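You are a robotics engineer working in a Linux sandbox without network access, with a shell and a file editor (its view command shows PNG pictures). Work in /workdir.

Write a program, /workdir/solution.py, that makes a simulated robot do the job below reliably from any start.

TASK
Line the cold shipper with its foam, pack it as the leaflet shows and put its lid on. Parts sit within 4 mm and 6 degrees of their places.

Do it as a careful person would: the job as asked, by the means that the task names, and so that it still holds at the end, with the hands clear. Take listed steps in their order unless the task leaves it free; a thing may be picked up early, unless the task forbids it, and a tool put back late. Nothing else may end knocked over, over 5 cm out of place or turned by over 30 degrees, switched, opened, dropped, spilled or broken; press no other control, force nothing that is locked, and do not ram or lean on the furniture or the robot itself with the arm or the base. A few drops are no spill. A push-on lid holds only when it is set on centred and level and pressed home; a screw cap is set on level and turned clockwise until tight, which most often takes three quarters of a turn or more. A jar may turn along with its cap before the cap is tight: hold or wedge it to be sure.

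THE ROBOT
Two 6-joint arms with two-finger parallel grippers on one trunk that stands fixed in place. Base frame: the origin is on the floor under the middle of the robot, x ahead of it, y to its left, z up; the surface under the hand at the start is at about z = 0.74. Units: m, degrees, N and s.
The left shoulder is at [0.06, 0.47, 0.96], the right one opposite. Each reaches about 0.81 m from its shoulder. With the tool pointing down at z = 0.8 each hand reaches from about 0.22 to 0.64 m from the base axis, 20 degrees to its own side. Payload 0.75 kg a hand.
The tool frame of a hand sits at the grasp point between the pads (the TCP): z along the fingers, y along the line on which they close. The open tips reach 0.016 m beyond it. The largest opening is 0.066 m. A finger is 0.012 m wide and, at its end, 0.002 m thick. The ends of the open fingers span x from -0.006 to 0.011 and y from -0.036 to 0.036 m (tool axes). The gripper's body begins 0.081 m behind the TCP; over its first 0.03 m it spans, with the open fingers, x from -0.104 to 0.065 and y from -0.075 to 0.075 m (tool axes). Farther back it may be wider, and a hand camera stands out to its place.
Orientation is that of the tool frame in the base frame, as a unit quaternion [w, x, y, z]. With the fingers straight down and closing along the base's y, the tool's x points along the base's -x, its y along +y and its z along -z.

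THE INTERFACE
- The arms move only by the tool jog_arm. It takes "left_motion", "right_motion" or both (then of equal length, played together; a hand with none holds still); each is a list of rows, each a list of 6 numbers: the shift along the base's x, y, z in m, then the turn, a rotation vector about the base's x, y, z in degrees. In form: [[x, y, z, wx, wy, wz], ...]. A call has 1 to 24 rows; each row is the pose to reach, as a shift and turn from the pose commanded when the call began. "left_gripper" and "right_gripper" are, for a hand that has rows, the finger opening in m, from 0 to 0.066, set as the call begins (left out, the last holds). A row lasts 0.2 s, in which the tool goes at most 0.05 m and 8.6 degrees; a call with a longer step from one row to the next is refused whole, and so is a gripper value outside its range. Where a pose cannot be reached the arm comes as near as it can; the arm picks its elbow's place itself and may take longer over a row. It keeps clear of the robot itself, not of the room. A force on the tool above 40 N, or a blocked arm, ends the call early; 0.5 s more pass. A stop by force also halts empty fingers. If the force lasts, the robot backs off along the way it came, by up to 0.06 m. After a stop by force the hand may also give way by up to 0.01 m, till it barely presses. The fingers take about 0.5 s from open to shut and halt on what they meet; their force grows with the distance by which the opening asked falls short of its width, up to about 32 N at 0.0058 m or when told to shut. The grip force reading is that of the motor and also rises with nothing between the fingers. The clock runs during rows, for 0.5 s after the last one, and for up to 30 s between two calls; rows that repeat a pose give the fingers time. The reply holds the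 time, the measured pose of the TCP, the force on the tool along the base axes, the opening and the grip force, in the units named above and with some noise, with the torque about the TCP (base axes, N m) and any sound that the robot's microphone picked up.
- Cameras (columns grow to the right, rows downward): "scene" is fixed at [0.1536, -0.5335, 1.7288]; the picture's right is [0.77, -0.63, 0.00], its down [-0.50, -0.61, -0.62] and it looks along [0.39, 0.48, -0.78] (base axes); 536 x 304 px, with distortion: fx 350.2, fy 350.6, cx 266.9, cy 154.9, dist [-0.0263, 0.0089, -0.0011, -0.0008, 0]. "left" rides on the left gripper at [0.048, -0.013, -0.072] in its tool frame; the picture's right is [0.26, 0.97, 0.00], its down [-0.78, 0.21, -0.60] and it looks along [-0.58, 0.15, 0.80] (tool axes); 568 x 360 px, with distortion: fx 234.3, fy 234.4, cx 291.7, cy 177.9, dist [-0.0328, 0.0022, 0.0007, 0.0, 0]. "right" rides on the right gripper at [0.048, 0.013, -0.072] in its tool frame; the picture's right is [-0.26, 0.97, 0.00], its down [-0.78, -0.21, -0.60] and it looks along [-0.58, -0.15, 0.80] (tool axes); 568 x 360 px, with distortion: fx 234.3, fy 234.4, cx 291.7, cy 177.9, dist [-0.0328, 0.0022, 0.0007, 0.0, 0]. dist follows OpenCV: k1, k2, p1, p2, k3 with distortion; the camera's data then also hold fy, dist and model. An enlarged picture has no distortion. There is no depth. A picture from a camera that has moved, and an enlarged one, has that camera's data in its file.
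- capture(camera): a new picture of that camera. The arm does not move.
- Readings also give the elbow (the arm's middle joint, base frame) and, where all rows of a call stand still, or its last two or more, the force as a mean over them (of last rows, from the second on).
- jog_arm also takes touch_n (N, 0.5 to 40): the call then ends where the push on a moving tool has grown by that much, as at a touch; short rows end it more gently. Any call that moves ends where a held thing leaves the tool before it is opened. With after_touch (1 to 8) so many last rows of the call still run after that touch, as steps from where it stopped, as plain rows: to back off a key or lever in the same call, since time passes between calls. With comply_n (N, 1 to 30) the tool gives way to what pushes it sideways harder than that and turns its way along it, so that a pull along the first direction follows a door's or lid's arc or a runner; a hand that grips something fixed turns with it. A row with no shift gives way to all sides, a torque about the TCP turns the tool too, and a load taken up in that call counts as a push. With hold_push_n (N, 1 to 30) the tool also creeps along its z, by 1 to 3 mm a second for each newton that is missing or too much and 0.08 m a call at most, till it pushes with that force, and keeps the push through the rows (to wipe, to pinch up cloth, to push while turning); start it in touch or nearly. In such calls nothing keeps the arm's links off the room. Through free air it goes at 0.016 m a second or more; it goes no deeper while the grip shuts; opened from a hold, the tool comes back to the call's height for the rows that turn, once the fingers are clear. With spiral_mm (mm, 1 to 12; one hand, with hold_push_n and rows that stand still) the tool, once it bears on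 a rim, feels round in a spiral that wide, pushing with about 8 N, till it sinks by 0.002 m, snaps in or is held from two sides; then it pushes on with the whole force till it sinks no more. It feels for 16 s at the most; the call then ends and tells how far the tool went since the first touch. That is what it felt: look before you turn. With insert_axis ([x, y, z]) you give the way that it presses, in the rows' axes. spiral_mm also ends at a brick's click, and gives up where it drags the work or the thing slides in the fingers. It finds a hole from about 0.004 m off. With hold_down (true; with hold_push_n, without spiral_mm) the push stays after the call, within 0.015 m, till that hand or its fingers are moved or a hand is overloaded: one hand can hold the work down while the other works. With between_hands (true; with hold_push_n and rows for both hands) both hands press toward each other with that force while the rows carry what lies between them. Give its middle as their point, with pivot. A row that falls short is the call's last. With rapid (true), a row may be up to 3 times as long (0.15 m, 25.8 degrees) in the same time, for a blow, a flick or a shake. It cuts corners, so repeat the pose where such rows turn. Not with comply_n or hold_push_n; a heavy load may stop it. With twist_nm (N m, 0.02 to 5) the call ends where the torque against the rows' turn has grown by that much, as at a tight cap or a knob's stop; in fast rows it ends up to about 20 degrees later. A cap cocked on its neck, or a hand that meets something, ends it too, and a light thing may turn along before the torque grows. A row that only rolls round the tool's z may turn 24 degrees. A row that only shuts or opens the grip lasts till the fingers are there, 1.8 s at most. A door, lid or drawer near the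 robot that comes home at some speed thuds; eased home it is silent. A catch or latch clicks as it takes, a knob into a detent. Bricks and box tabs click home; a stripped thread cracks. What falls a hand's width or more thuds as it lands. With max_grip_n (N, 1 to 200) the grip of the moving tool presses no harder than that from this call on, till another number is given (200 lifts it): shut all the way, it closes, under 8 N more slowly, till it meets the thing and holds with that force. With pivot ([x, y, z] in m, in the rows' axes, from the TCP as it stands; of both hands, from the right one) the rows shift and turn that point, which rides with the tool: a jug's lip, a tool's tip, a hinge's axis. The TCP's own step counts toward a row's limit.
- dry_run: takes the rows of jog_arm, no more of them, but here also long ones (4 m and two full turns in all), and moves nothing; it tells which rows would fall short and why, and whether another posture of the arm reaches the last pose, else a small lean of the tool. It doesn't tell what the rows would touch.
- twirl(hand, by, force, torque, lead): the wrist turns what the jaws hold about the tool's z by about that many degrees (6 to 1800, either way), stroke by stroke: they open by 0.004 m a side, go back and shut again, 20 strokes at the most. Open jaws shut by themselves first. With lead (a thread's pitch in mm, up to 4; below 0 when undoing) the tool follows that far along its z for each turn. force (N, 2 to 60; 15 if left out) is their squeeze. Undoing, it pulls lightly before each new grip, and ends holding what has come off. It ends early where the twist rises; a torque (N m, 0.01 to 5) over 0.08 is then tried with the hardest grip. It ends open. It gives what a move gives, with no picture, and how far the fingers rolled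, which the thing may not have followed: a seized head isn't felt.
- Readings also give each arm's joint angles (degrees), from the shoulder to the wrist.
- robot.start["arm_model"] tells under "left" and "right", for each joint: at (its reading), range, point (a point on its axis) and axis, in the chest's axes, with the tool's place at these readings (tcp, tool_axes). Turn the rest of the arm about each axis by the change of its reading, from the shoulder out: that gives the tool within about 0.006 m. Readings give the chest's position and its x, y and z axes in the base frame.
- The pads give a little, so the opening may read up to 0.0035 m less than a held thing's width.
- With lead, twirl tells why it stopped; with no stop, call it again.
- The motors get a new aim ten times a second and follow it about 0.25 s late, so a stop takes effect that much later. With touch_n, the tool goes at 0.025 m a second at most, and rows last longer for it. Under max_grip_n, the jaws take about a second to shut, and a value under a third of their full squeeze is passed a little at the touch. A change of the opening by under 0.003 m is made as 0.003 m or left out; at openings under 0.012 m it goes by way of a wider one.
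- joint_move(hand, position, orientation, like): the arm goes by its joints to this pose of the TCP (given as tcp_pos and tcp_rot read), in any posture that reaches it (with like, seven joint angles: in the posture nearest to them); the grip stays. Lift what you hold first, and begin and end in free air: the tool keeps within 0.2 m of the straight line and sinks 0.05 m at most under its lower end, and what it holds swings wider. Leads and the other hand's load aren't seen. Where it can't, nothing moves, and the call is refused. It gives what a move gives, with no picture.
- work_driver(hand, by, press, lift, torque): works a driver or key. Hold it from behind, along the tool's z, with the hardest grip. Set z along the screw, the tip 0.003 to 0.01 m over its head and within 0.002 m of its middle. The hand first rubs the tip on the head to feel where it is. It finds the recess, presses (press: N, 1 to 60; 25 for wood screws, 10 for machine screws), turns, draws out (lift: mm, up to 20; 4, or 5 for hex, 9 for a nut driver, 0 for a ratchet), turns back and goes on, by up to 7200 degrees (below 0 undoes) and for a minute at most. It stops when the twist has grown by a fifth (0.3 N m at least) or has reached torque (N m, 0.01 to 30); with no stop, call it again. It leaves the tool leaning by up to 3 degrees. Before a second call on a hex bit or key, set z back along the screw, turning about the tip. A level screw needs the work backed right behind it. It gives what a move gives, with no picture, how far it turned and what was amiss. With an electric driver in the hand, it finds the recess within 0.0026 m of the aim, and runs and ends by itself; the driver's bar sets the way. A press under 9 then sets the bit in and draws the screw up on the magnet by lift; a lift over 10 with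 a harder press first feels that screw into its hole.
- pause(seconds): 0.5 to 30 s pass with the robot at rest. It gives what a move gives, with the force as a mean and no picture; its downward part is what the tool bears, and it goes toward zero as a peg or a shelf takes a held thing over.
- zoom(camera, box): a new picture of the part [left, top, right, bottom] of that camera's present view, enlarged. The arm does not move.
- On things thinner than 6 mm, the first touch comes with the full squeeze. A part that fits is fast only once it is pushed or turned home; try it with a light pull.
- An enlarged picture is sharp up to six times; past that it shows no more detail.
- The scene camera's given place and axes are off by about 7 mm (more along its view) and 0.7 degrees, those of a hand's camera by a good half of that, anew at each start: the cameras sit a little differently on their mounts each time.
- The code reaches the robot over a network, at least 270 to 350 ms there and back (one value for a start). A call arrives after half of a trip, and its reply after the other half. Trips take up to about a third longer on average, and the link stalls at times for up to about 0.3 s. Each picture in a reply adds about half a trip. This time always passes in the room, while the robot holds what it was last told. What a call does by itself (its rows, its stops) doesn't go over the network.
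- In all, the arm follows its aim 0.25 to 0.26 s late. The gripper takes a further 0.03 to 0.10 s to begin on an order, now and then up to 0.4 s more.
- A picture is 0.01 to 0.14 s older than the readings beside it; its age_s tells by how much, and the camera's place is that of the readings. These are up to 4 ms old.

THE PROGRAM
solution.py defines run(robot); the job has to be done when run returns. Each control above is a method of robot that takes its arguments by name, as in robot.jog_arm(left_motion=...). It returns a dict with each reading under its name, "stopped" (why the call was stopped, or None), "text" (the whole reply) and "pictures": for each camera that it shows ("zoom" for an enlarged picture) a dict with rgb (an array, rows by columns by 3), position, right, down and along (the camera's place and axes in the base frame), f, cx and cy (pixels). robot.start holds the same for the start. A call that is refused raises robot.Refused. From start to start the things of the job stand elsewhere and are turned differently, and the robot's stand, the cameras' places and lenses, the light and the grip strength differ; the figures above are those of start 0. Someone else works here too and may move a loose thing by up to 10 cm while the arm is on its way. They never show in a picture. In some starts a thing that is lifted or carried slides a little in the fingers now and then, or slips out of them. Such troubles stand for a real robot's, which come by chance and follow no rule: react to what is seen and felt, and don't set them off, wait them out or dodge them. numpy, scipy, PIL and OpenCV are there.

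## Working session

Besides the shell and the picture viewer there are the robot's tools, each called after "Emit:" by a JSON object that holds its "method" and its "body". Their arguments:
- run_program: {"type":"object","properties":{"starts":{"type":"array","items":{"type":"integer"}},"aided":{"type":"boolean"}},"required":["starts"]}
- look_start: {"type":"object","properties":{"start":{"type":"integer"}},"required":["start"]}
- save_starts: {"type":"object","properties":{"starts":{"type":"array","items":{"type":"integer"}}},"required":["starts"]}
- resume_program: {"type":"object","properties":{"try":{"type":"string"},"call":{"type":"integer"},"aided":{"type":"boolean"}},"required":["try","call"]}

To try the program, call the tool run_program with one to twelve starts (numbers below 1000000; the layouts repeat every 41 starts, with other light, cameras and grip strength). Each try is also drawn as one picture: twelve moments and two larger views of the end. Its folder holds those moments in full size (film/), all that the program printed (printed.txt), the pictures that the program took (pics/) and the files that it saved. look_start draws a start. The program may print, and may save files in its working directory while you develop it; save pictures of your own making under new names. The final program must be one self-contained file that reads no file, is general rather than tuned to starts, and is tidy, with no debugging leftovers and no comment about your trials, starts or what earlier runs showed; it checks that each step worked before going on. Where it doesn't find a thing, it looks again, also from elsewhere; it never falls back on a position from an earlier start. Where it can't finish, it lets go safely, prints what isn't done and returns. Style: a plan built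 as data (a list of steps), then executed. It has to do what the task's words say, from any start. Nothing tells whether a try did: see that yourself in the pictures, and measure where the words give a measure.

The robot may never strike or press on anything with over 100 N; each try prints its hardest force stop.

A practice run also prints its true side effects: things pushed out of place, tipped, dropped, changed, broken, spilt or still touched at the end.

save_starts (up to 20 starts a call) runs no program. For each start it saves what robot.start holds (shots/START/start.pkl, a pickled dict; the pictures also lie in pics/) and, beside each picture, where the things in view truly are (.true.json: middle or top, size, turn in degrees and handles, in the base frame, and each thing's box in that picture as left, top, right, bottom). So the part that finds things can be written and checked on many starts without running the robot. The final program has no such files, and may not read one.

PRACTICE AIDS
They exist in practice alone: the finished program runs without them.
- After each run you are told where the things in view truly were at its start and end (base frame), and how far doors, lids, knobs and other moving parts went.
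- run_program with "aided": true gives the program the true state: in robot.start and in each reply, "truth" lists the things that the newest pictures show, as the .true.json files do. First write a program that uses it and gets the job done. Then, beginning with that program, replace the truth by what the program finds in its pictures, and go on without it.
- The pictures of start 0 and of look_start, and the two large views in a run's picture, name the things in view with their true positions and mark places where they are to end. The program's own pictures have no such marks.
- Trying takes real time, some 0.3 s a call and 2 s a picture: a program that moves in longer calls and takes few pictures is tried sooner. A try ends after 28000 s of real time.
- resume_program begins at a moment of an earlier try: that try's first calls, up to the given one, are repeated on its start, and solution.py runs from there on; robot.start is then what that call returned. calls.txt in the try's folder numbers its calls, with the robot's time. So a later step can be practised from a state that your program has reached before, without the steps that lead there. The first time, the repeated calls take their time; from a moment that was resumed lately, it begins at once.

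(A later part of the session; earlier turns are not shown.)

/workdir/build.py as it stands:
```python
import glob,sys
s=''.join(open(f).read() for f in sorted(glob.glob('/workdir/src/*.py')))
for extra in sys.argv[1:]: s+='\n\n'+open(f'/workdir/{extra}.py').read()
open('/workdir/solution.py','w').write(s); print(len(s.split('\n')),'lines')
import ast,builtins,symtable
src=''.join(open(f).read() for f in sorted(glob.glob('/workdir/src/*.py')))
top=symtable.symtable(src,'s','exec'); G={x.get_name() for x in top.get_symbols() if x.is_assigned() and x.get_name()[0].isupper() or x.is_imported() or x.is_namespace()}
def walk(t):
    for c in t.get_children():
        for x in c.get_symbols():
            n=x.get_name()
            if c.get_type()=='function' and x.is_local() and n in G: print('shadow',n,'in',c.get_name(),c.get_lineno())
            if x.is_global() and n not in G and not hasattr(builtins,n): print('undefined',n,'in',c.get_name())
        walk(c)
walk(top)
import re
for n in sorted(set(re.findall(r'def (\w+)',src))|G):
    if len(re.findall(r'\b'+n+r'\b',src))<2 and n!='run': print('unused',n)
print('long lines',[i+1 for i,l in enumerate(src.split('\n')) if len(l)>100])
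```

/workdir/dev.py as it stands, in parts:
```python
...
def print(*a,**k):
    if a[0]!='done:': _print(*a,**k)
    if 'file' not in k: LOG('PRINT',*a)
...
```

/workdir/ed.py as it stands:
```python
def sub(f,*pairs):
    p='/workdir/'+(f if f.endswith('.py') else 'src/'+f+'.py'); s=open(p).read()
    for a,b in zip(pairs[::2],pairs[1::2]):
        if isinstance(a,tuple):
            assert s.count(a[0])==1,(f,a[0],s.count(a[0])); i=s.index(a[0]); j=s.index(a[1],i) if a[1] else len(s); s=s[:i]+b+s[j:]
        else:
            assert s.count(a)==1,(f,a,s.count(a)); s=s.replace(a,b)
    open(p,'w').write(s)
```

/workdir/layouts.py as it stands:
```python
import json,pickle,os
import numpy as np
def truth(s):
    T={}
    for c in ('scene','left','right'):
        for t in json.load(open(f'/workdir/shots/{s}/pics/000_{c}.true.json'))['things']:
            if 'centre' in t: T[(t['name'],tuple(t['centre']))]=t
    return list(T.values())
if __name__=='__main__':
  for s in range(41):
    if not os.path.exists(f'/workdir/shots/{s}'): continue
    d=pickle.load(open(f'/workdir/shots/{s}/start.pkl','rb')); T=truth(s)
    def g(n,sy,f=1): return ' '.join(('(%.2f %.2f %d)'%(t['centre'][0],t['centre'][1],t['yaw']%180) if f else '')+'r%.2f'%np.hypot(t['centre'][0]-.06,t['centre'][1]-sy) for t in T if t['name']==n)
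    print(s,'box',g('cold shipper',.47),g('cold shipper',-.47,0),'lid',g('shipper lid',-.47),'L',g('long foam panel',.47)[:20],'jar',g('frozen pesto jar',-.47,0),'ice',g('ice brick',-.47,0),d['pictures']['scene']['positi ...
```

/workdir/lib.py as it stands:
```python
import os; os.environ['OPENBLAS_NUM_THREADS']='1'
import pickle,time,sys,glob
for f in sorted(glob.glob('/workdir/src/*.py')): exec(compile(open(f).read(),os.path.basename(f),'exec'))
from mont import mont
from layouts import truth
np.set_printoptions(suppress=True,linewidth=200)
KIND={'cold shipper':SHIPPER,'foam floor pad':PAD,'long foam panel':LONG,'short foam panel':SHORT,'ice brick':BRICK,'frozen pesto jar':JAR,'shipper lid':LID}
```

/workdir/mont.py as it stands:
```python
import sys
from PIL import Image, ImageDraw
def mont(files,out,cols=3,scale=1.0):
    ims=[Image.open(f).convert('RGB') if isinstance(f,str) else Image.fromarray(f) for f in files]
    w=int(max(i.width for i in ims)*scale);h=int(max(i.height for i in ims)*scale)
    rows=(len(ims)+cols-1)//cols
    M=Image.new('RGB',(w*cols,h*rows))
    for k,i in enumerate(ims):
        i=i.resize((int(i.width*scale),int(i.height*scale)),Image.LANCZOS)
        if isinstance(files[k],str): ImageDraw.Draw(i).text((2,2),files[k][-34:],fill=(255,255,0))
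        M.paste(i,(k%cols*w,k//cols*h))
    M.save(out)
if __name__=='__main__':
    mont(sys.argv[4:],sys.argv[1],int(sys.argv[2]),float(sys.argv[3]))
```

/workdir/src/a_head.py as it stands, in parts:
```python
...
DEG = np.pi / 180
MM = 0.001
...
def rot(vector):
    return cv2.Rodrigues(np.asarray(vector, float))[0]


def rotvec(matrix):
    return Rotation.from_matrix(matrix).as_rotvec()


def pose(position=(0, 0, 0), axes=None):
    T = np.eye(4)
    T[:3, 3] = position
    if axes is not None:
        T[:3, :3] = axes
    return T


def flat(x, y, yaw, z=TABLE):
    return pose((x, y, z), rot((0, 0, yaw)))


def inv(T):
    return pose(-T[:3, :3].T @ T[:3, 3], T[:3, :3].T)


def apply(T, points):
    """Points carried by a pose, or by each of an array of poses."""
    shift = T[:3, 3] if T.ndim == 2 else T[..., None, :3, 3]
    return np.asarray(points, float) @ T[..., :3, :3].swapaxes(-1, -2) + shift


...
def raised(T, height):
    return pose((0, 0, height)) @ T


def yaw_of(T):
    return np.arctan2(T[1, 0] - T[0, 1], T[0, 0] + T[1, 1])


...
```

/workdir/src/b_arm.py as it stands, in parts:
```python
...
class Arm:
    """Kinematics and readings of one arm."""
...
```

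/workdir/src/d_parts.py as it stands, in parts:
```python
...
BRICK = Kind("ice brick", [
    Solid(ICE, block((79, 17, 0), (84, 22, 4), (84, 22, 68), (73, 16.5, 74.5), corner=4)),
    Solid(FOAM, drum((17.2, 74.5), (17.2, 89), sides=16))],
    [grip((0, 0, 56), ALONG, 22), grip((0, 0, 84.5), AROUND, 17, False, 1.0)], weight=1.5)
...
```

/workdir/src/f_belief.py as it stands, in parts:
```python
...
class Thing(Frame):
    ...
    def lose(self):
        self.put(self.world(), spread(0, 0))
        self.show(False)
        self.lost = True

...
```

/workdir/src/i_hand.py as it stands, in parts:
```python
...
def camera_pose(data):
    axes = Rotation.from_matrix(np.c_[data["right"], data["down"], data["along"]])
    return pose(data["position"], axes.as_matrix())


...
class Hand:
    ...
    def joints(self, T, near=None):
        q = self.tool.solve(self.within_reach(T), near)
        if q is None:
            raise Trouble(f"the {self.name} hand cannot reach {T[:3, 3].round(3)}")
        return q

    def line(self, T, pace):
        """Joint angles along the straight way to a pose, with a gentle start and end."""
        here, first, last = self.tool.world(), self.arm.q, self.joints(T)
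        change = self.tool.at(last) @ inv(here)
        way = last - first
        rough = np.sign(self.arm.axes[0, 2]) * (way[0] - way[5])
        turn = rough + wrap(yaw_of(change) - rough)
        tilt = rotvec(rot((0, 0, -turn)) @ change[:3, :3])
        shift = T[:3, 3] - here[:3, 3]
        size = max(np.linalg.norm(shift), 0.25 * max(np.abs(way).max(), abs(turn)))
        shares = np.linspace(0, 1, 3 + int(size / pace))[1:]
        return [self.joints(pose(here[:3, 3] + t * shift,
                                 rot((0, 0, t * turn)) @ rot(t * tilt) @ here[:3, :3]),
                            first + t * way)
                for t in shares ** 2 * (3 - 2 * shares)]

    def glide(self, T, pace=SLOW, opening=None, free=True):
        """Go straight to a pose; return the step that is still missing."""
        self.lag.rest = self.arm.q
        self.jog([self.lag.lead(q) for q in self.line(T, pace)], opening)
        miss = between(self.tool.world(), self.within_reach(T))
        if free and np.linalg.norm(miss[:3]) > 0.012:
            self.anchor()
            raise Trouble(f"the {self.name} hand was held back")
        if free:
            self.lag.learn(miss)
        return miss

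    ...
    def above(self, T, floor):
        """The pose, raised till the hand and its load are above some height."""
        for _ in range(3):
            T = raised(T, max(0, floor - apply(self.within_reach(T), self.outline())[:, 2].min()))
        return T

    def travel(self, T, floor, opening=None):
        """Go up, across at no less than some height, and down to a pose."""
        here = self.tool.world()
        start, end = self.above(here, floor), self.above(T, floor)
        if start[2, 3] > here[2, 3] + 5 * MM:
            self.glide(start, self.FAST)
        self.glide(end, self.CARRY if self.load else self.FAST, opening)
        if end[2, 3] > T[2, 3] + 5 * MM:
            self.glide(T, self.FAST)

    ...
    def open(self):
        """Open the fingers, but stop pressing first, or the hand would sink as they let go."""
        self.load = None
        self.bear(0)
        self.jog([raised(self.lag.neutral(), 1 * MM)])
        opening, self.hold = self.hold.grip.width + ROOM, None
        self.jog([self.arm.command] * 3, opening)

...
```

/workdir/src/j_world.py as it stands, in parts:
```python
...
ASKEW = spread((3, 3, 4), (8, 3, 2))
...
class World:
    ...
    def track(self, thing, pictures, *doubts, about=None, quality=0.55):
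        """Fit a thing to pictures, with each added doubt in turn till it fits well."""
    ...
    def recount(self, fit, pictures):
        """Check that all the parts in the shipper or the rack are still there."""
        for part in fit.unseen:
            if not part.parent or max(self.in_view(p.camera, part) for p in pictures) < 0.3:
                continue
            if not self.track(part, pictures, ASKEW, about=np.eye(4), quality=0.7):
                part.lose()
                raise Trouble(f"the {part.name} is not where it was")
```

View /tmp/m1.png

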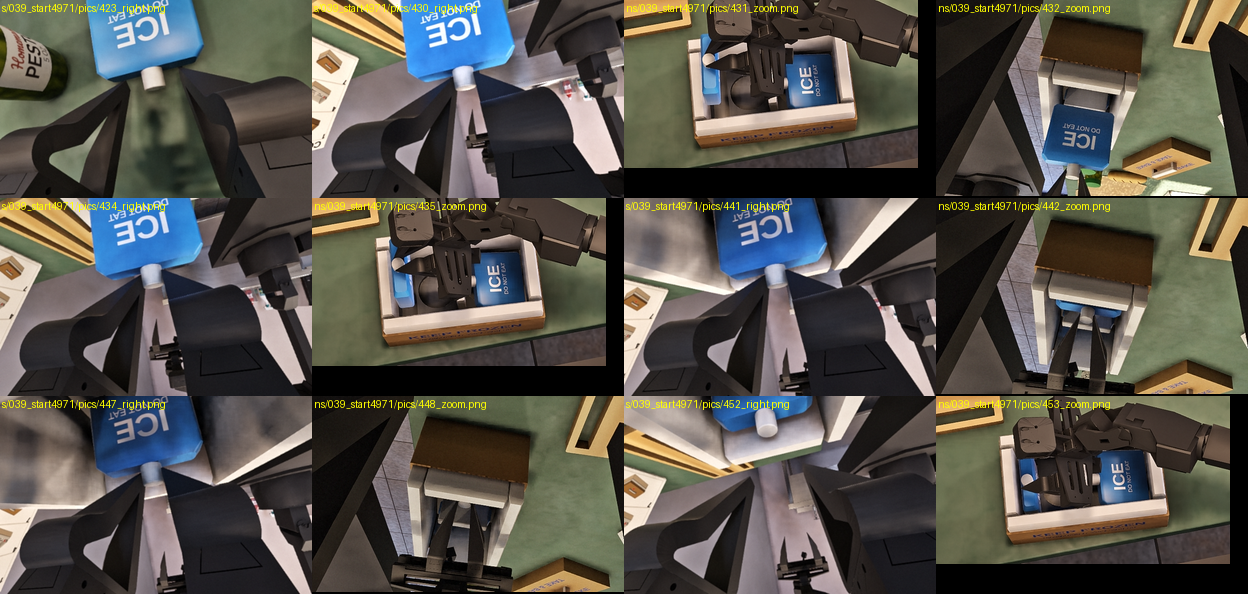

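View /tmp/m2.png

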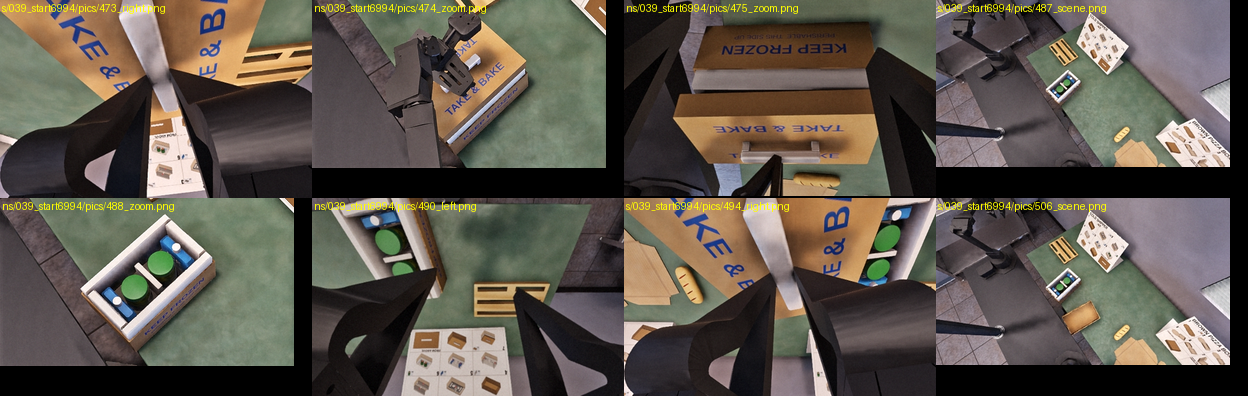

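```bash
cd /workdir && P=runs/039_start4971/pics; ls $P/*.png | xargs -n1 basename | sed 's/.png//' | awk -F_ '$1>=322 && $1<393' | tr '\n' ' '; echo; sed -n '283,360p' runs/039_start4971/calls.txt | sed 's/ s / /;s/jog_arm/j/;s/capture/c/;s/zoom/z/' | awk '{printf "%s%s ",$1,$3}'; python3 mont.py /tmp/m1.png 5 0.45 $(ls $P/*.png | awk -F/ '{split($4,a,"_"); if (a[1]>=338 && a[1]<=373) print}' | tail -20)
```

```text
322_right 326_right 327_zoom 328_scene 329_left 330_right 333_right 335_right 341_right 342_zoom 343_zoom 345_right 346_zoom 347_zoom 352_right 353_zoom 354_zoom 357_right 358_zoom 359_zoom 363_right 364_zoom 365_zoom 369_left 370_zoom 371_scene 372_left 373_right 376_left 378_left 384_left 385_zoom 389_right 390_zoom 391_scene 392_left 
283j 284j 285j 286c 287z 288c 289c 290c 291j 292j 293c 294j 295c 296j 297j 298j 299j 300j 301c 302z 303z 304j 305c 306z 307z 308j 309j 310j 311c 312z 313z 314j 315j 316c 317z 318z 319j 320j 321j 322c 323z 324z 325j 326j 327c 328z 329c 330c 331c 332j 333j 334c 335j 336c 337j 338j 339j 340j 341j 342c 343z 344j 345j 346c 347z 348c 349c 350c 351j 352j 353c 354j 355c 356j 357j 358j 359j 360j 
```

View /tmp/m1.png

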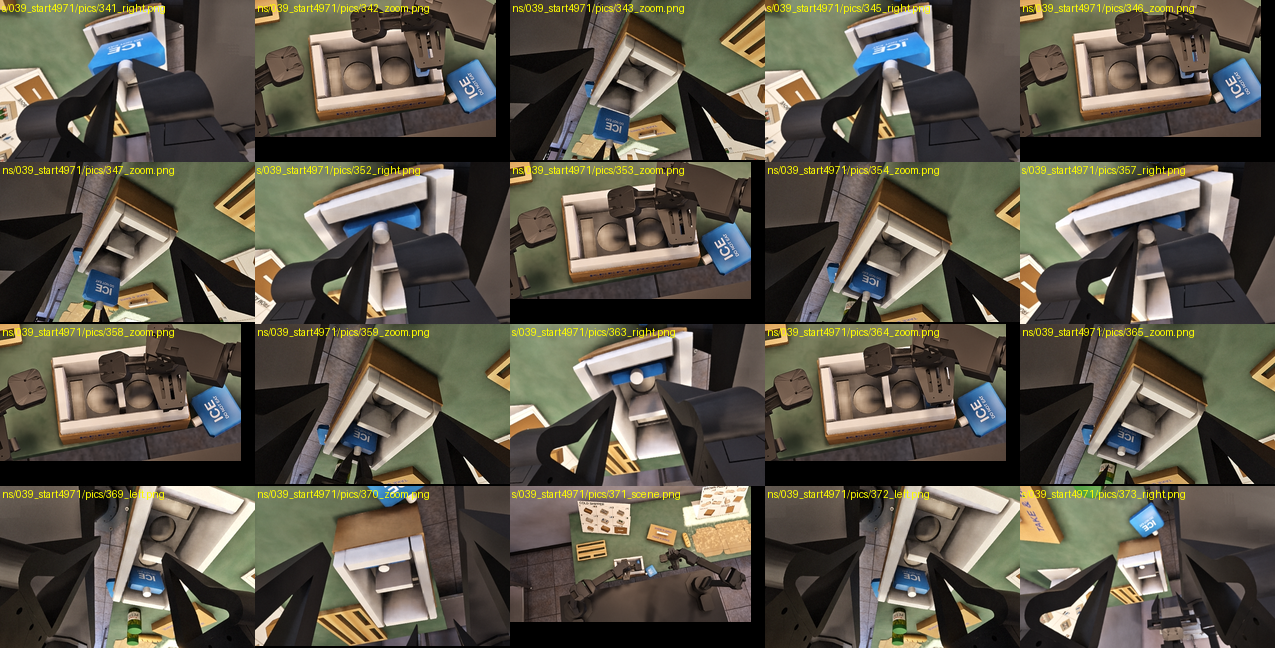

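```bash
cd /workdir && P=runs/039_start4971/pics; python3 mont.py /tmp/m1.png 4 0.55 $P/{376_left,378_left,384_left,385_zoom,389_right,392_left,393_right,406_right,408_zoom,414_zoom,417_left,418_right}.png
```

```text
(no output)
```

View /tmp/m1.png

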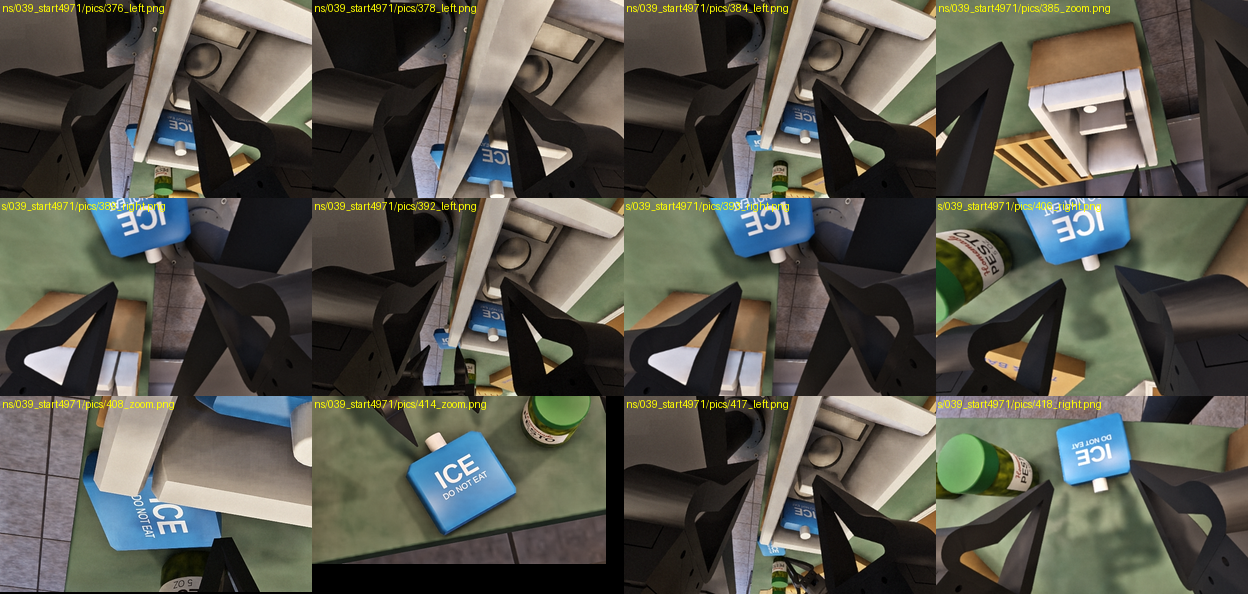

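```bash
cd /workdir && cat > t_dip.py <<'E'
from lib import *
import json
st=pickle.load(open('shots/10/start.pkl','rb')); arm=Arm('right',st); mount=inv(arm.home)@camera_pose(st['pictures']['right'])
tool=lambda n:camera_pose(json.load(open(f'runs/039_start4971/pics/{n}_right.json')))@inv(mount)
A,B,C=tool(423),tool(430),tool(447)
seat=flat(.335,.177,-3*DEG,.756); L=inv(C)@seat; P=apply(L,BRICK.points); top=.852
low=lambda T:apply(T,P)[apply(T,P)[:,2].argmin()]
print('at pick-up tilt %.0f low %.3f'%(np.arccos((A@L)[2,2])/DEG,low(A)[2]))
A=raised(A,top+.022-low(A)[2]); ch=B@inv(A); turn=yaw_of(ch); tilt=rotvec(rot((0,0,-turn))@ch[:3,:3]); box=inv(flat(.33,.096,-94*DEG))
for t in np.linspace(0,1,11):
    T=pose(A[:3,3]+t*(B-A)[:3,3],rot((0,0,t*turn))@rot(t*tilt)@A[:3,:3]); print('%.1f'%t,'lowest corner in the shipper frame',(apply(box,low(T))/MM).round(),'over the panels %.0f mm'%((low(T)[2]-top)/MM))
E
python3 t_dip.py
```

```text
at pick-up tilt 84 low 0.729
0.0 lowest corner in the shipper frame [267. -49. 134.] over the panels 22 mm
0.1 lowest corner in the shipper frame [242. -47. 128.] over the panels 16 mm
0.2 lowest corner in the shipper frame [214. -44. 123.] over the panels 11 mm
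0.3 lowest corner in the shipper frame [184. -39. 120.] over the panels 8 mm
0.4 lowest corner in the shipper frame [156. -34. 117.] over the panels 5 mm
0.5 lowest corner in the shipper frame [120. -29. 115.] over the panels 3 mm
0.6 lowest corner in the shipper frame [ 81. -24. 115.] over the panels 3 mm
0.7 lowest corner in the shipper frame [ 39. -22. 118.] over the panels 6 mm
0.8 lowest corner in the shipper frame [ -3. -22. 122.] over the panels 10 mm
0.9 lowest corner in the shipper frame [-47. -25. 128.] over the panels 16 mm
1.0 lowest corner in the shipper frame [-71.  40. 135.] over the panels 23 mm
```

```bash
cd /workdir && python3 - <<'E'
from ed import sub
sub('src/i_hand.py',
'''    def line(self, T, pace):
        """Joint angles along the straight way to a pose, with a gentle start and end."""
''','''    def line(self, T, pace, floor):
        """Joint angles along the way to a pose, with a gentle start and end.

        The way is straight, except where the turning hand or its load would dip below `floor`."""
''',
'''        return [self.joints(pose(here[:3, 3] + t * shift,
                                 rot((0, 0, t * turn)) @ rot(t * tilt) @ here[:3, :3]),
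                            first + t * way)
                for t in shares ** 2 * (3 - 2 * shares)]

    def glide(self, T, pace=SLOW, opening=None, free=True):''',
'''        for t in shares ** 2 * (3 - 2 * shares):
            axes = rot((0, 0, t * turn)) @ rot(t * tilt) @ here[:3, :3]
            via = self.above(pose(here[:3, 3] + t * shift, axes), floor)
            yield self.joints(via, first + t * way)

    def glide(self, T, pace=SLOW, opening=None, free=True, floor=0.0):''',
'self.line(T, pace)]','self.line(T, pace, floor)]',
'self.glide(end, self.CARRY if self.load else self.FAST, opening)','self.glide(end, self.CARRY if self.load else self.FAST, opening, floor=floor)')
sub('src/j_world.py',
'''        """Check that all the parts in the shipper or the rack are still there."""
''','''        """Check that all the parts in the shipper or the rack are still there.

        A load over them hides and shades too much to call one of them missing."""
''',
'''            if not self.track(part, pictures, ASKEW, about=np.eye(4), quality=0.7):
                part.lose()''','''            askew = self.track(part, pictures, ASKEW, about=np.eye(4), quality=0.7)
            if not askew and not any(hand.load for hand in self.hands):
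                part.lose()''')
E
grep -n "\.line(" src/*.py dev.py; cat drop.py | head -40; python3 build.py dev
```

```text
src/i_hand.py:116:        self.jog([self.lag.lead(q) for q in self.line(T, pace, floor)], opening)
# ---- dev fault injection
FAULTS={22:(JAR,60,0.03),24:(BRICK,40,0.03),25:(LID,0,0.12),26:(PAD,8,0.08),27:(BRICK,-40,0.03),29:(SHORT,0,0.03)}
@patch(Job,'lift')
def _(old,self,thing,hold):
    old(self,thing,hold)
    if not hasattr(DEV,'fault'):
        DEV.fault=next((f for s,f in FAULTS.items() if pickle.load(open(f'/workdir/shots/{s}/start.pkl','rb'))['left_tcp_pos']==self.world.robot.start['left_tcp_pos']),None)
    if DEV.fault and DEV.fault[0] is thing.kind:
        _,tilt,h=DEV.fault; DEV.fault=None; hand=hold.hand; print('INJECT',thing.name)
        hand.glide(raised(hand.tool.world(),h-0.025+0.001))
        T=thing.world(); axis=T[:3,0] if thing.kind is not JAR else hand.tool.world()[:3,0]*[1,1,0]
        hand.glide(moved(hand.tool.world(),np.r_[0,0,0,unit(axis)*tilt*DEG]),0.02)
        hand.load=None; hand.jog([hand.arm.command]*4,OPEN); hand.glide(raised(hand.tool.world(),0.05)); hand.jog([hand.arm.command]*3,0); hand.load=thing
        raise Trouble('injected drop')
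2141 lines
long lines []
```

Emit:
{"method": "run_program", "body": {"starts": [4971,6994,6705,4680,6126,7284], "aided": true}}

```text
start 4971: the program ran to its end; ended at 763 s after 479 calls; force stops 0; side effects: none; picture: runs/040_start4971/film.png
truly, at the start (base frame, m): cold shipper middle [0.409, 0.047, 0.781], turned -62.0 degrees; foam floor pad middle [0.372, 0.346, 0.784], turned -89.0 degrees; long foam panel middle [0.59, 0.33, 0.788], turned -90.0 degrees; short foam panel middle [0.48, 0.394, 0.788], turned -90.0 degrees; ice brick middle [0.304, -0.14, 0.784], turned -74.0 degrees; frozen pesto jar middle [0.336, -0.28, 0.781], turned -148.0 degrees; long foam panel middle [0.535, 0.33, 0.788], turned -90.0 degrees; short foam panel middle [0.48, 0.266, 0.788], turned -90.0 degrees; ice brick middle [0.328, -0.203, 0.784], turned -95.0 degrees; frozen pesto jar middle [0.356, -0.408, 0.781], turned 38.0 degrees; shipper lid middle [0.561, -0.304, 0.768], turned -117.0 degrees
truly, at the end (base frame, m): cold shipper middle [0.317, 0.032, 0.781], turned -92.0 degrees; foam floor pad middle [0.317, 0.032, 0.788], turned -92.0 degrees; long foam panel middle [0.257, 0.035, 0.804], turned -92.0 degrees; short foam panel middle [0.32, 0.138, 0.804], turned -2.0 degrees; ice brick middle [0.314, -0.047, 0.8], turned -92.0 degrees; frozen pesto jar middle [0.315, -0.004, 0.797], turned -59.0 degrees; long foam panel middle [0.377, 0.03, 0.804], turned -92.0 degrees; short foam panel middle [0.314, -0.073, 0.804], turned -2.0 degrees; ice brick middle [0.319, 0.112, 0.8], turned -92.0 degrees; frozen pesto jar middle [0.319, 0.068, 0.797], turned 89.0 degrees; shipper lid middle [0.317, 0.032, 0.852], turned -92.0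 degrees; frozen sausage stromboli middle [0.475, -0.508, 0.756], turned -87.0 degrees
truly, parts that move: brown pizza box lid flap turns from 90 (shut) to 0 (open) degrees: 0 at the start, 0 to 0 on the way, 0 at the end; brown pizza box left lid wing turns from 90 (shut) to 0 (open) degrees: 0 at the start, 0 to 0 on the way, 0 at the end; brown pizza box lid turns from 90 (shut) to 0 (open) degrees: -0 at the start, -0 to -0 on the way, -0 at the end; brown pizza box left back ear turns from 90 (shut) to 0 (open) degrees: 0 at the start, 0 to 0 on the way, 0 at the end; brown pizza box back wall turns from 90 (shut) to 0 (open) degrees: -0 at the start, -0 to -0 on the way, -0 at the end; brown pizza box right lid wing turns from 90 (shut) to 0 (open) degrees: 0 at the start, 0 to 0 on the way, 0 at the end
done: lay the floor pad in (0.6 mm and 0.1 degrees off)
done: stand the first long panel in (0.8 mm and 0.4 degrees off)
done: stand the second long panel in (0.6 mm and 0.4 degrees off)
done: stand the first short panel in (1.4 mm and 0.5 degrees off)
done: stand the second short panel in (1.2 mm and 0.4 degrees off)
done: put the first ice brick in its slot (0.8 mm and 0.4 degrees off)
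done: put the second ice brick in its slot (0.7 mm and 0.6 degrees off)
done: put the first jar in its pocket (0.8 mm and 0.1 degrees off)
done: put the second jar in its pocket (1.0 mm and 0.3 degrees off)
done: put the lid on (1.1 mm and 0.2 degrees off)
calls 479 pics 246 clock 762 real 1073 cpu 110

start 6994: the program ran to its end; ended at 725 s after 459 calls; force stops 0; side effects: none; picture: runs/040_start6994/film.png
truly, at the start (base frame, m): cold shipper middle [0.492, 0.079, 0.781], turned 9.0 degrees; foam floor pad middle [0.363, 0.325, 0.784], turned -92.0 degrees; long foam panel middle [0.59, 0.33, 0.788], turned -90.0 degrees; short foam panel middle [0.48, 0.394, 0.788], turned -90.0 degrees; ice brick middle [0.379, -0.113, 0.784], turned -81.0 degrees; frozen pesto jar middle [0.37, -0.327, 0.781], turned 106.0 degrees; long foam panel middle [0.535, 0.33, 0.788], turned -90.0 degrees; short foam panel middle [0.48, 0.266, 0.788], turned -90.0 degrees; ice brick middle [0.306, -0.174, 0.784], turned -78.0 degrees; frozen pesto jar middle [0.282, -0.457, 0.781], turned 81.0 degrees; shipper lid middle [0.591, -0.288, 0.768], turned -67.0 degrees
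truly, at the end (base frame, m): cold shipper middle [0.359, 0.007, 0.781], turned 9.0 degrees; shipper lid middle [0.359, 0.006, 0.852], turned 9.0 degrees; frozen sausage stromboli middle [0.475, -0.508, 0.756], turned -87.0 degrees; brown pizza box lid flap middle [0.43, -0.592, 0.741], turned to 0.0 degrees (shut 90.0, open 0.0)
truly, parts that move: brown pizza box lid flap turns from 90 (shut) to 0 (open) degrees: 0 at the start, 0 to 0 on the way, 0 at the end; brown pizza box left lid wing turns from 90 (shut) to 0 (open) degrees: 0 at the start, 0 to 0 on the way, 0 at the end; brown pizza box lid turns from 90 (shut) to 0 (open) degrees: -0 at the start, -0 to -0 on the way, -0 at the end; brown pizza box back wall turns from 90 (shut) to 0 (open) degrees: -0 at the start, -0 to -0 on the way, -0 at the end; brown pizza box right lid wing turns from 90 (shut) to 0 (open) degrees: 0 at the start, 0 to 0 on the way, 0 at the end
done: lay the floor pad in (1.0 mm and 0.2 degrees off)
done: stand the first long panel in (0.8 mm and 0.2 degrees off)
done: stand the second long panel in (0.7 mm and 1.0 degrees off)
done: stand the first short panel in (0.7 mm and 0.8 degrees off)
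done: stand the second short panel in (1.1 mm and 0.8 degrees off)
done: put the first ice brick in its slot (1.0 mm and 0.5 degrees off)
done: put the second ice brick in its slot (1.0 mm and 0.4 degrees off)
done: put the first jar in its pocket (0.7 mm and 0.7 degrees off)
done: put the second jar in its pocket (1.5 mm and 0.5 degrees off)
done: put the lid on (0.9 mm and 0.1 degrees off)
calls 459 pics 231 clock 725 real 988 cpu 105

start 6705: the program ran to its end; ended at 737 s after 464 calls; force stops 0; side effects: none; picture: runs/040_start6705/film.png
truly, at the start (base frame, m): cold shipper middle [0.445, 0.029, 0.781], turned 180.0 degrees; foam floor pad middle [0.339, 0.234, 0.784], turned -92.0 degrees; long foam panel middle [0.59, 0.33, 0.788], turned -90.0 degrees; short foam panel middle [0.48, 0.394, 0.788], turned -90.0 degrees; ice brick middle [0.362, -0.163, 0.784], turned -98.0 degrees; frozen pesto jar middle [0.373, -0.32, 0.781], turned -88.0 degrees; long foam panel middle [0.535, 0.33, 0.788], turned -90.0 degrees; short foam panel middle [0.48, 0.266, 0.788], turned -90.0 degrees; ice brick middle [0.351, -0.217, 0.784], turned -86.0 degrees; frozen pesto jar middle [0.334, -0.464, 0.781], turned 87.0 degrees; shipper lid middle [0.538, -0.247, 0.768], turned -114.0 degrees
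truly, at the end (base frame, m): cold shipper middle [0.341, -0.012, 0.781], turned 180.0 degrees; foam floor pad middle [0.341, -0.012, 0.788], turned 179.0 degrees; long foam panel middle [0.341, -0.072, 0.804], turned -1.0 degrees; short foam panel middle [0.235, -0.012, 0.804], turned -90.0 degrees; ice brick middle [0.421, -0.013, 0.8], turned 179.0 degrees; frozen pesto jar middle [0.376, -0.014, 0.797], turned -70.0 degrees; long foam panel middle [0.342, 0.047, 0.804], turned -1.0 degrees; short foam panel middle [0.446, -0.014, 0.804], turned -91.0 degrees; ice brick middle [0.261, -0.011, 0.8], turned -1.0 degrees; frozen pesto jar middle [0.305, -0.013, 0.797], turned 86.0 degrees; shipper lid middle [0.342, -0.014, 0.852], turned 180.0 degrees; frozen sausage stromboli middle [0.475, -0.508, 0.756], turned -87.0 degrees; brown pizza box lid flap middle [0.43, -0.592, 0.741], turned to 0.0 degrees (shut 90.0, open 0.0)
truly, parts that move: brown pizza box lid flap turns from 90 (shut) to 0 (open) degrees: 0 at the start, 0 to 0 on the way, 0 at the end; brown pizza box left lid wing turns from 90 (shut) to 0 (open) degrees: 0 at the start, 0 to 0 on the way, 0 at the end; brown pizza box lid turns from 90 (shut) to 0 (open) degrees: -0 at the start, -0 to -0 on the way, -0 at the end; brown pizza box left back ear turns from 90 (shut) to 0 (open) degrees: 0 at the start, 0 to 0 on the way, 0 at the end; brown pizza box back wall turns from 90 (shut) to 0 (open) degrees: -0 at the start, -0 to -0 on the way, -0 at the end; brown pizza box right lid wing turns from 90 (shut) to 0 (open) degrees: 0 at the start, 0 to 0 on the way, 0 at the end
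done: lay the floor pad in (1.2 mm and 0.2 degrees off)
done: stand the first long panel in (0.3 mm and 0.1 degrees off)
done: stand the second long panel in (0.6 mm and 0.1 degrees off)
done: stand the first short panel in (1.0 mm and 0.1 degrees off)
done: stand the second short panel in (0.4 mm and 0.7 degrees off)
done: put the first ice brick in its slot (0.8 mm and 0.7 degrees off)
done: put the second ice brick in its slot (0.9 mm and 0.8 degrees off)
done: put the first jar in its pocket (1.4 mm and 0.7 degrees off)
done: put the second jar in its pocket (1.4 mm and 0.7 degrees off)
done: put the lid on (1.3 mm and 0.2 degrees off)
calls 464 pics 236 clock 736 real 1038 cpu 106

start 4680: the program ran to its end; ended at 799 s after 521 calls; force stops 0; side effects: none; picture: runs/040_start4680/film.png
truly, at the start (base frame, m): cold shipper middle [0.474, 0.114, 0.781], turned 146.0 degrees; foam floor pad middle [0.356, 0.392, 0.784], turned -82.0 degrees; long foam panel middle [0.59, 0.38, 0.788], turned -90.0 degrees; short foam panel middle [0.48, 0.444, 0.788], turned -90.0 degrees; ice brick middle [0.311, -0.099, 0.784], turned -99.0 degrees; frozen pesto jar middle [0.551, -0.069, 0.781], turned 167.0 degrees; long foam panel middle [0.535, 0.38, 0.788], turned -90.0 degrees; short foam panel middle [0.48, 0.316, 0.788], turned -90.0 degrees; ice brick middle [0.45, -0.134, 0.784], turned -102.0 degrees; frozen pesto jar middle [0.392, -0.341, 0.781], turned 101.0 degrees; shipper lid middle [0.623, -0.302, 0.768], turned -166.0 degrees
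truly, at the end (base frame, m): cold shipper middle [0.347, 0.071, 0.781], turned 71.0 degrees; foam floor pad middle [0.348, 0.071, 0.788], turned -109.0 degrees; long foam panel middle [0.291, 0.091, 0.804], turned -109.0 degrees; short foam panel middle [0.382, 0.171, 0.804], turned -19.0 degrees; ice brick middle [0.321, -0.003, 0.8], turned -109.0 degrees; frozen pesto jar middle [0.335, 0.037, 0.797], turned -146.0 degrees; long foam panel middle [0.404, 0.051, 0.804], turned -109.0 degrees; short foam panel middle [0.312, -0.028, 0.804], turned -19.0 degrees; ice brick middle [0.374, 0.146, 0.8], turned -110.0 degrees; frozen pesto jar middle [0.359, 0.105, 0.797], turned 125.0 degrees; shipper lid middle [0.348, 0.069, 0.852], turned -109.0 degrees; frozen sausage stromboli middle [0.475, -0.458, 0.756], turned -87.0 degrees
truly, parts that move: brown pizza box lid flap turns from 90 (shut) to 0 (open) degrees: 0 at the start, 0 to 0 on the way, 0 at the end; brown pizza box left lid wing turns from 90 (shut) to 0 (open) degrees: 0 at the start, 0 to 0 on the way, 0 at the end; brown pizza box lid turns from 90 (shut) to 0 (open) degrees: -0 at the start, -0 to -0 on the way, -0 at the end; brown pizza box back wall turns from 90 (shut) to 0 (open) degrees: -0 at the start, -0 to -0 on the way, -0 at the end; brown pizza box right lid wing turns from 90 (shut) to 0 (open) degrees: 0 at the start, 0 to 0 on the way, 0 at the end
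done: lay the floor pad in (1.0 mm and 0.1 degrees off)
done: stand the first long panel in (1.0 mm and 0.2 degrees off)
done: stand the second long panel in (0.5 mm and 0.3 degrees off)
done: stand the first short panel in (0.7 mm and 0.5 degrees off)
done: stand the second short panel in (0.9 mm and 0.2 degrees off)
done: put the first ice brick in its slot (0.5 mm and 0.5 degrees off)
done: put the second ice brick in its slot (1.2 mm and 0.3 degrees off)
done: put the first jar in its pocket (0.5 mm and 0.8 degrees off)
done: put the second jar in its pocket (0.5 mm and 1.2 degrees off)
done: put the lid on (1.6 mm and 0.3 degrees off)
calls 521 pics 263 clock 799 real 1101 cpu 129

start 6126: the program ran to its end; ended at 814 s after 518 calls; force stops 0; side effects: none; picture: runs/040_start6126/film.png
truly, at the start (base frame, m): cold shipper middle [0.54, 0.075, 0.781], turned -167.0 degrees; foam floor pad middle [0.412, 0.323, 0.784], turned -86.0 degrees; long foam panel middle [0.64, 0.38, 0.788], turned -90.0 degrees; short foam panel middle [0.53, 0.444, 0.788], turned -90.0 degrees; ice brick middle [0.441, -0.102, 0.784], turned -79.0 degrees; frozen pesto jar middle [0.42, -0.228, 0.781], turned -4.0 degrees; long foam panel middle [0.585, 0.38, 0.788], turned -90.0 degrees; short foam panel middle [0.53, 0.316, 0.788], turned -90.0 degrees; ice brick middle [0.423, -0.167, 0.784], turned -98.0 degrees; frozen pesto jar middle [0.429, -0.375, 0.781], turned 171.0 degrees; shipper lid middle [0.583, -0.194, 0.768], turned -85.0 degrees
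truly, at the end (base frame, m): cold shipper middle [0.369, 0.009, 0.781], turned -92.0 degrees; shipper lid middle [0.37, 0.009, 0.852], turned -92.0 degrees; frozen sausage stromboli middle [0.525, -0.458, 0.756], turned -87.0 degrees; brown pizza box lid flap middle [0.48, -0.542, 0.741], turned to 0.0 degrees (shut 90.0, open 0.0)
truly, parts that move: brown pizza box lid flap turns from 90 (shut) to 0 (open) degrees: 0 at the start, 0 to 0 on the way, 0 at the end; brown pizza box left lid wing turns from 90 (shut) to 0 (open) degrees: 0 at the start, 0 to 0 on the way, 0 at the end; brown pizza box lid turns from 90 (shut) to 0 (open) degrees: -0 at the start, -0 to -0 on the way, -0 at the end; brown pizza box left back ear turns from 90 (shut) to 0 (open) degrees: 0 at the start, 0 to 0 on the way, 0 at the end; brown pizza box left side turns from 90 (shut) to 0 (open) degrees: 0 at the start, 0 to 0 on the way, 0 at the end; brown pizza box back wall turns from 90 (shut) to 0 (open) degrees: -0 at the start, -0 to -0 on the way, -0 at the end; brown pizza box right lid wing turns from 90 (shut) to 0 (open) degrees: 0 at the start, 0 to 0 on the way, 0 at the end
done: lay the floor pad in (0.6 mm and 0.3 degrees off)
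done: stand the first long panel in (0.7 mm and 0.2 degrees off)
done: stand the second long panel in (0.9 mm and 0.0 degrees off)
done: stand the first short panel in (0.9 mm and 0.5 degrees off)
done: stand the second short panel in (0.7 mm and 0.6 degrees off)
done: put the first ice brick in its slot (1.0 mm and 0.4 degrees off)
done: put the second ice brick in its slot (1.0 mm and 0.8 degrees off)
done: put the first jar in its pocket (0.7 mm and 0.5 degrees off)
done: put the second jar in its pocket (1.0 mm and 0.2 degrees off)
done: put the lid on (1.1 mm and 0.3 degrees off)
calls 518 pics 262 clock 814 real 1138 cpu 113

start 7284: the program ran to its end; ended at 917 s after 579 calls; force stops 0; side effects: none; picture: runs/040_start7284/film.png
truly, at the start (base frame, m): cold shipper middle [0.438, 0.153, 0.781], turned 52.0 degrees; foam floor pad middle [0.405, 0.442, 0.784], turned -89.0 degrees; long foam panel middle [0.64, 0.43, 0.788], turned -90.0 degrees; short foam panel middle [0.53, 0.494, 0.788], turned -90.0 degrees; ice brick middle [0.426, -0.058, 0.784], turned -96.0 degrees; frozen pesto jar middle [0.398, -0.33, 0.781], turned -134.0 degrees; long foam panel middle [0.585, 0.43, 0.788], turned -90.0 degrees; short foam panel middle [0.53, 0.366, 0.788], turned -90.0 degrees; ice brick middle [0.396, -0.112, 0.784], turned -89.0 degrees; frozen pesto jar middle [0.463, -0.198, 0.781], turned -179.0 degrees; shipper lid middle [0.59, -0.16, 0.768], turned -90.0 degrees
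truly, at the end (base frame, m): cold shipper middle [0.439, 0.152, 0.781], turned 53.0 degrees; foam floor pad middle [0.439, 0.151, 0.788], turned -127.0 degrees; long foam panel middle [0.487, 0.116, 0.804], turned -127.0 degrees; short foam panel middle [0.375, 0.067, 0.804], turned 143.0 degrees; frozen pesto jar middle [0.417, 0.122, 0.797], turned 110.0 degrees; long foam panel middle [0.392, 0.188, 0.804], turned -128.0 degrees; ice brick middle [0.39, 0.088, 0.8], turned -127.0 degrees; frozen pesto jar middle [0.46, 0.18, 0.797], turned -87.0 degrees; shipper lid middle [0.44, 0.152, 0.852], turned -127.0 degrees; frozen sausage stromboli middle [0.525, -0.408, 0.756], turned -87.0 degrees
truly, parts that move: brown pizza box lid flap turns from 90 (shut) to 0 (open) degrees: 0 at the start, 0 to 0 on the way, 0 at the end; brown pizza box left lid wing turns from 90 (shut) to 0 (open) degrees: 0 at the start, 0 to 0 on the way, 0 at the end; brown pizza box lid turns from 90 (shut) to 0 (open) degrees: -0 at the start, -0 to -0 on the way, -0 at the end; brown pizza box left back ear turns from 90 (shut) to 0 (open) degrees: 0 at the start, 0 to 0 on the way, 0 at the end; brown pizza box left side turns from 90 (shut) to 0 (open) degrees: 0 at the start, 0 to 0 on the way, 0 at the end; brown pizza box back wall turns from 90 (shut) to 0 (open) degrees: -0 at the start, -0 to -0 on the way, -0 at the end; brown pizza box right lid wing turns from 90 (shut) to 0 (open) degrees: 0 at the start, 0 to 0 on the way, 0 at the end
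done: lay the floor pad in (0.6 mm and 0.2 degrees off)
done: stand the first long panel in (0.8 mm and 1.6 degrees off)
done: stand the second long panel in (0.5 mm and 0.3 degrees off)
done: stand the first short panel in (2.1 mm and 0.2 degrees off)
done: stand the second short panel in (0.4 mm and 0.4 degrees off)
done: put the first ice brick in its slot (1.3 mm and 0.7 degrees off)
done: put the second ice brick in its slot (0.6 mm and 0.4 degrees off)
done: put the first jar in its pocket (1.5 mm and 1.2 degrees off)
done: put the second jar in its pocket (0.6 mm and 0.9 degrees off)
done: put the lid on (0.9 mm and 0.2 degrees off)
calls 579 pics 289 clock 917 real 1257 cpu 126
```

```bash
cd /workdir && ls && ls src && wc -l src/*.py && cat build.py && ls runs | tail -20
```

```text
__pycache__
a_big.py
a_cl.py
a_col.py
a_col2.py
a_end.py
a_fric.py
a_fric2.py
a_fric3.py
a_k.py
a_lag.py
a_lag2.py
a_lag3.py
a_lag4.py
a_lag5.py
a_lag6.py
a_mem.py
a_placed.py
a_probe.py
a_probe2.py
a_rel.py
a_rls.py
a_slip.py
armerr.py
at.sh
build.py
dev.py
dims.pkl
dims.py
drop.py
e1.py
e2.py
e3.py
e4.py
e5.py
e6.py
e7.py
e8.py
e9.py
ed.py
explore.py
fd.txt
fitdims.py
fric.png
lags.pkl
layouts.py
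lg.sh
lib.py
m.png
mont.py
off.py
old
pics
plot.py
probe.py
runs
shots
solution.py
src
start0
svd.py
t_22.py
t_dip.py
t_find.py
t_fric.py
t_lie.py
t_mov.py
t_plan.py
t_press.py
t_reach.py
t_rel.py
t_survey.py
t_svd.py
tip.py
a_head.py
b_arm.py
c_shapes.py
d_parts.py
e_picture.py
f_belief.py
g_track.py
h_search.py
i_hand.py
j_world.py
k_choice.py
l_job.py
   95 src/a_head.py
  130 src/b_arm.py
   83 src/c_shapes.py
   93 src/d_parts.py
   76 src/e_picture.py
  230 src/f_belief.py
  203 src/g_track.py
  104 src/h_search.py
  191 src/i_hand.py
  300 src/j_world.py
  240 src/k_choice.py
  302 src/l_job.py
 2047 total
import glob,sys
s=''.join(open(f).read() for f in sorted(glob.glob('/workdir/src/*.py')))
for extra in sys.argv[1:]: s+='\n\n'+open(f'/workdir/{extra}.py').read()
open('/workdir/solution.py','w').write(s); print(len(s.split('\n')),'lines')
import ast,builtins,symtable
src=''.join(open(f).read() for f in sorted(glob.glob('/workdir/src/*.py')))
top=symtable.symtable(src,'s','exec'); G={x.get_name() for x in top.get_symbols() if x.is_assigned() and x.get_name()[0].isupper() or x.is_imported() or x.is_namespace()}
def walk(t):
    for c in t.get_children():
        for x in c.get_symbols():
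            n=x.get_name()
            if c.get_type()=='function' and x.is_local() and n in G: print('shadow',n,'in',c.get_name(),c.get_lineno())
            if x.is_global() and n not in G and not hasattr(builtins,n): print('undefined',n,'in',c.get_name())
        walk(c)
walk(top)
import re
for n in sorted(set(re.findall(r'def (\w+)',src))|G):
    if len(re.findall(r'\b'+n+r'\b',src))<2 and n!='run': print('unused',n)
print('long lines',[i+1 for i,l in enumerate(src.split('\n')) if len(l)>100])
037_start33
038_start38
039_start4101
039_start4390
039_start4680
039_start4971
039_start5259
039_start5549
039_start5838
039_start6126
039_start6416
039_start6705
039_start6994
039_start7284
040_start4680
040_start4971
040_start6126
040_start6705
040_start6994
040_start7284
```

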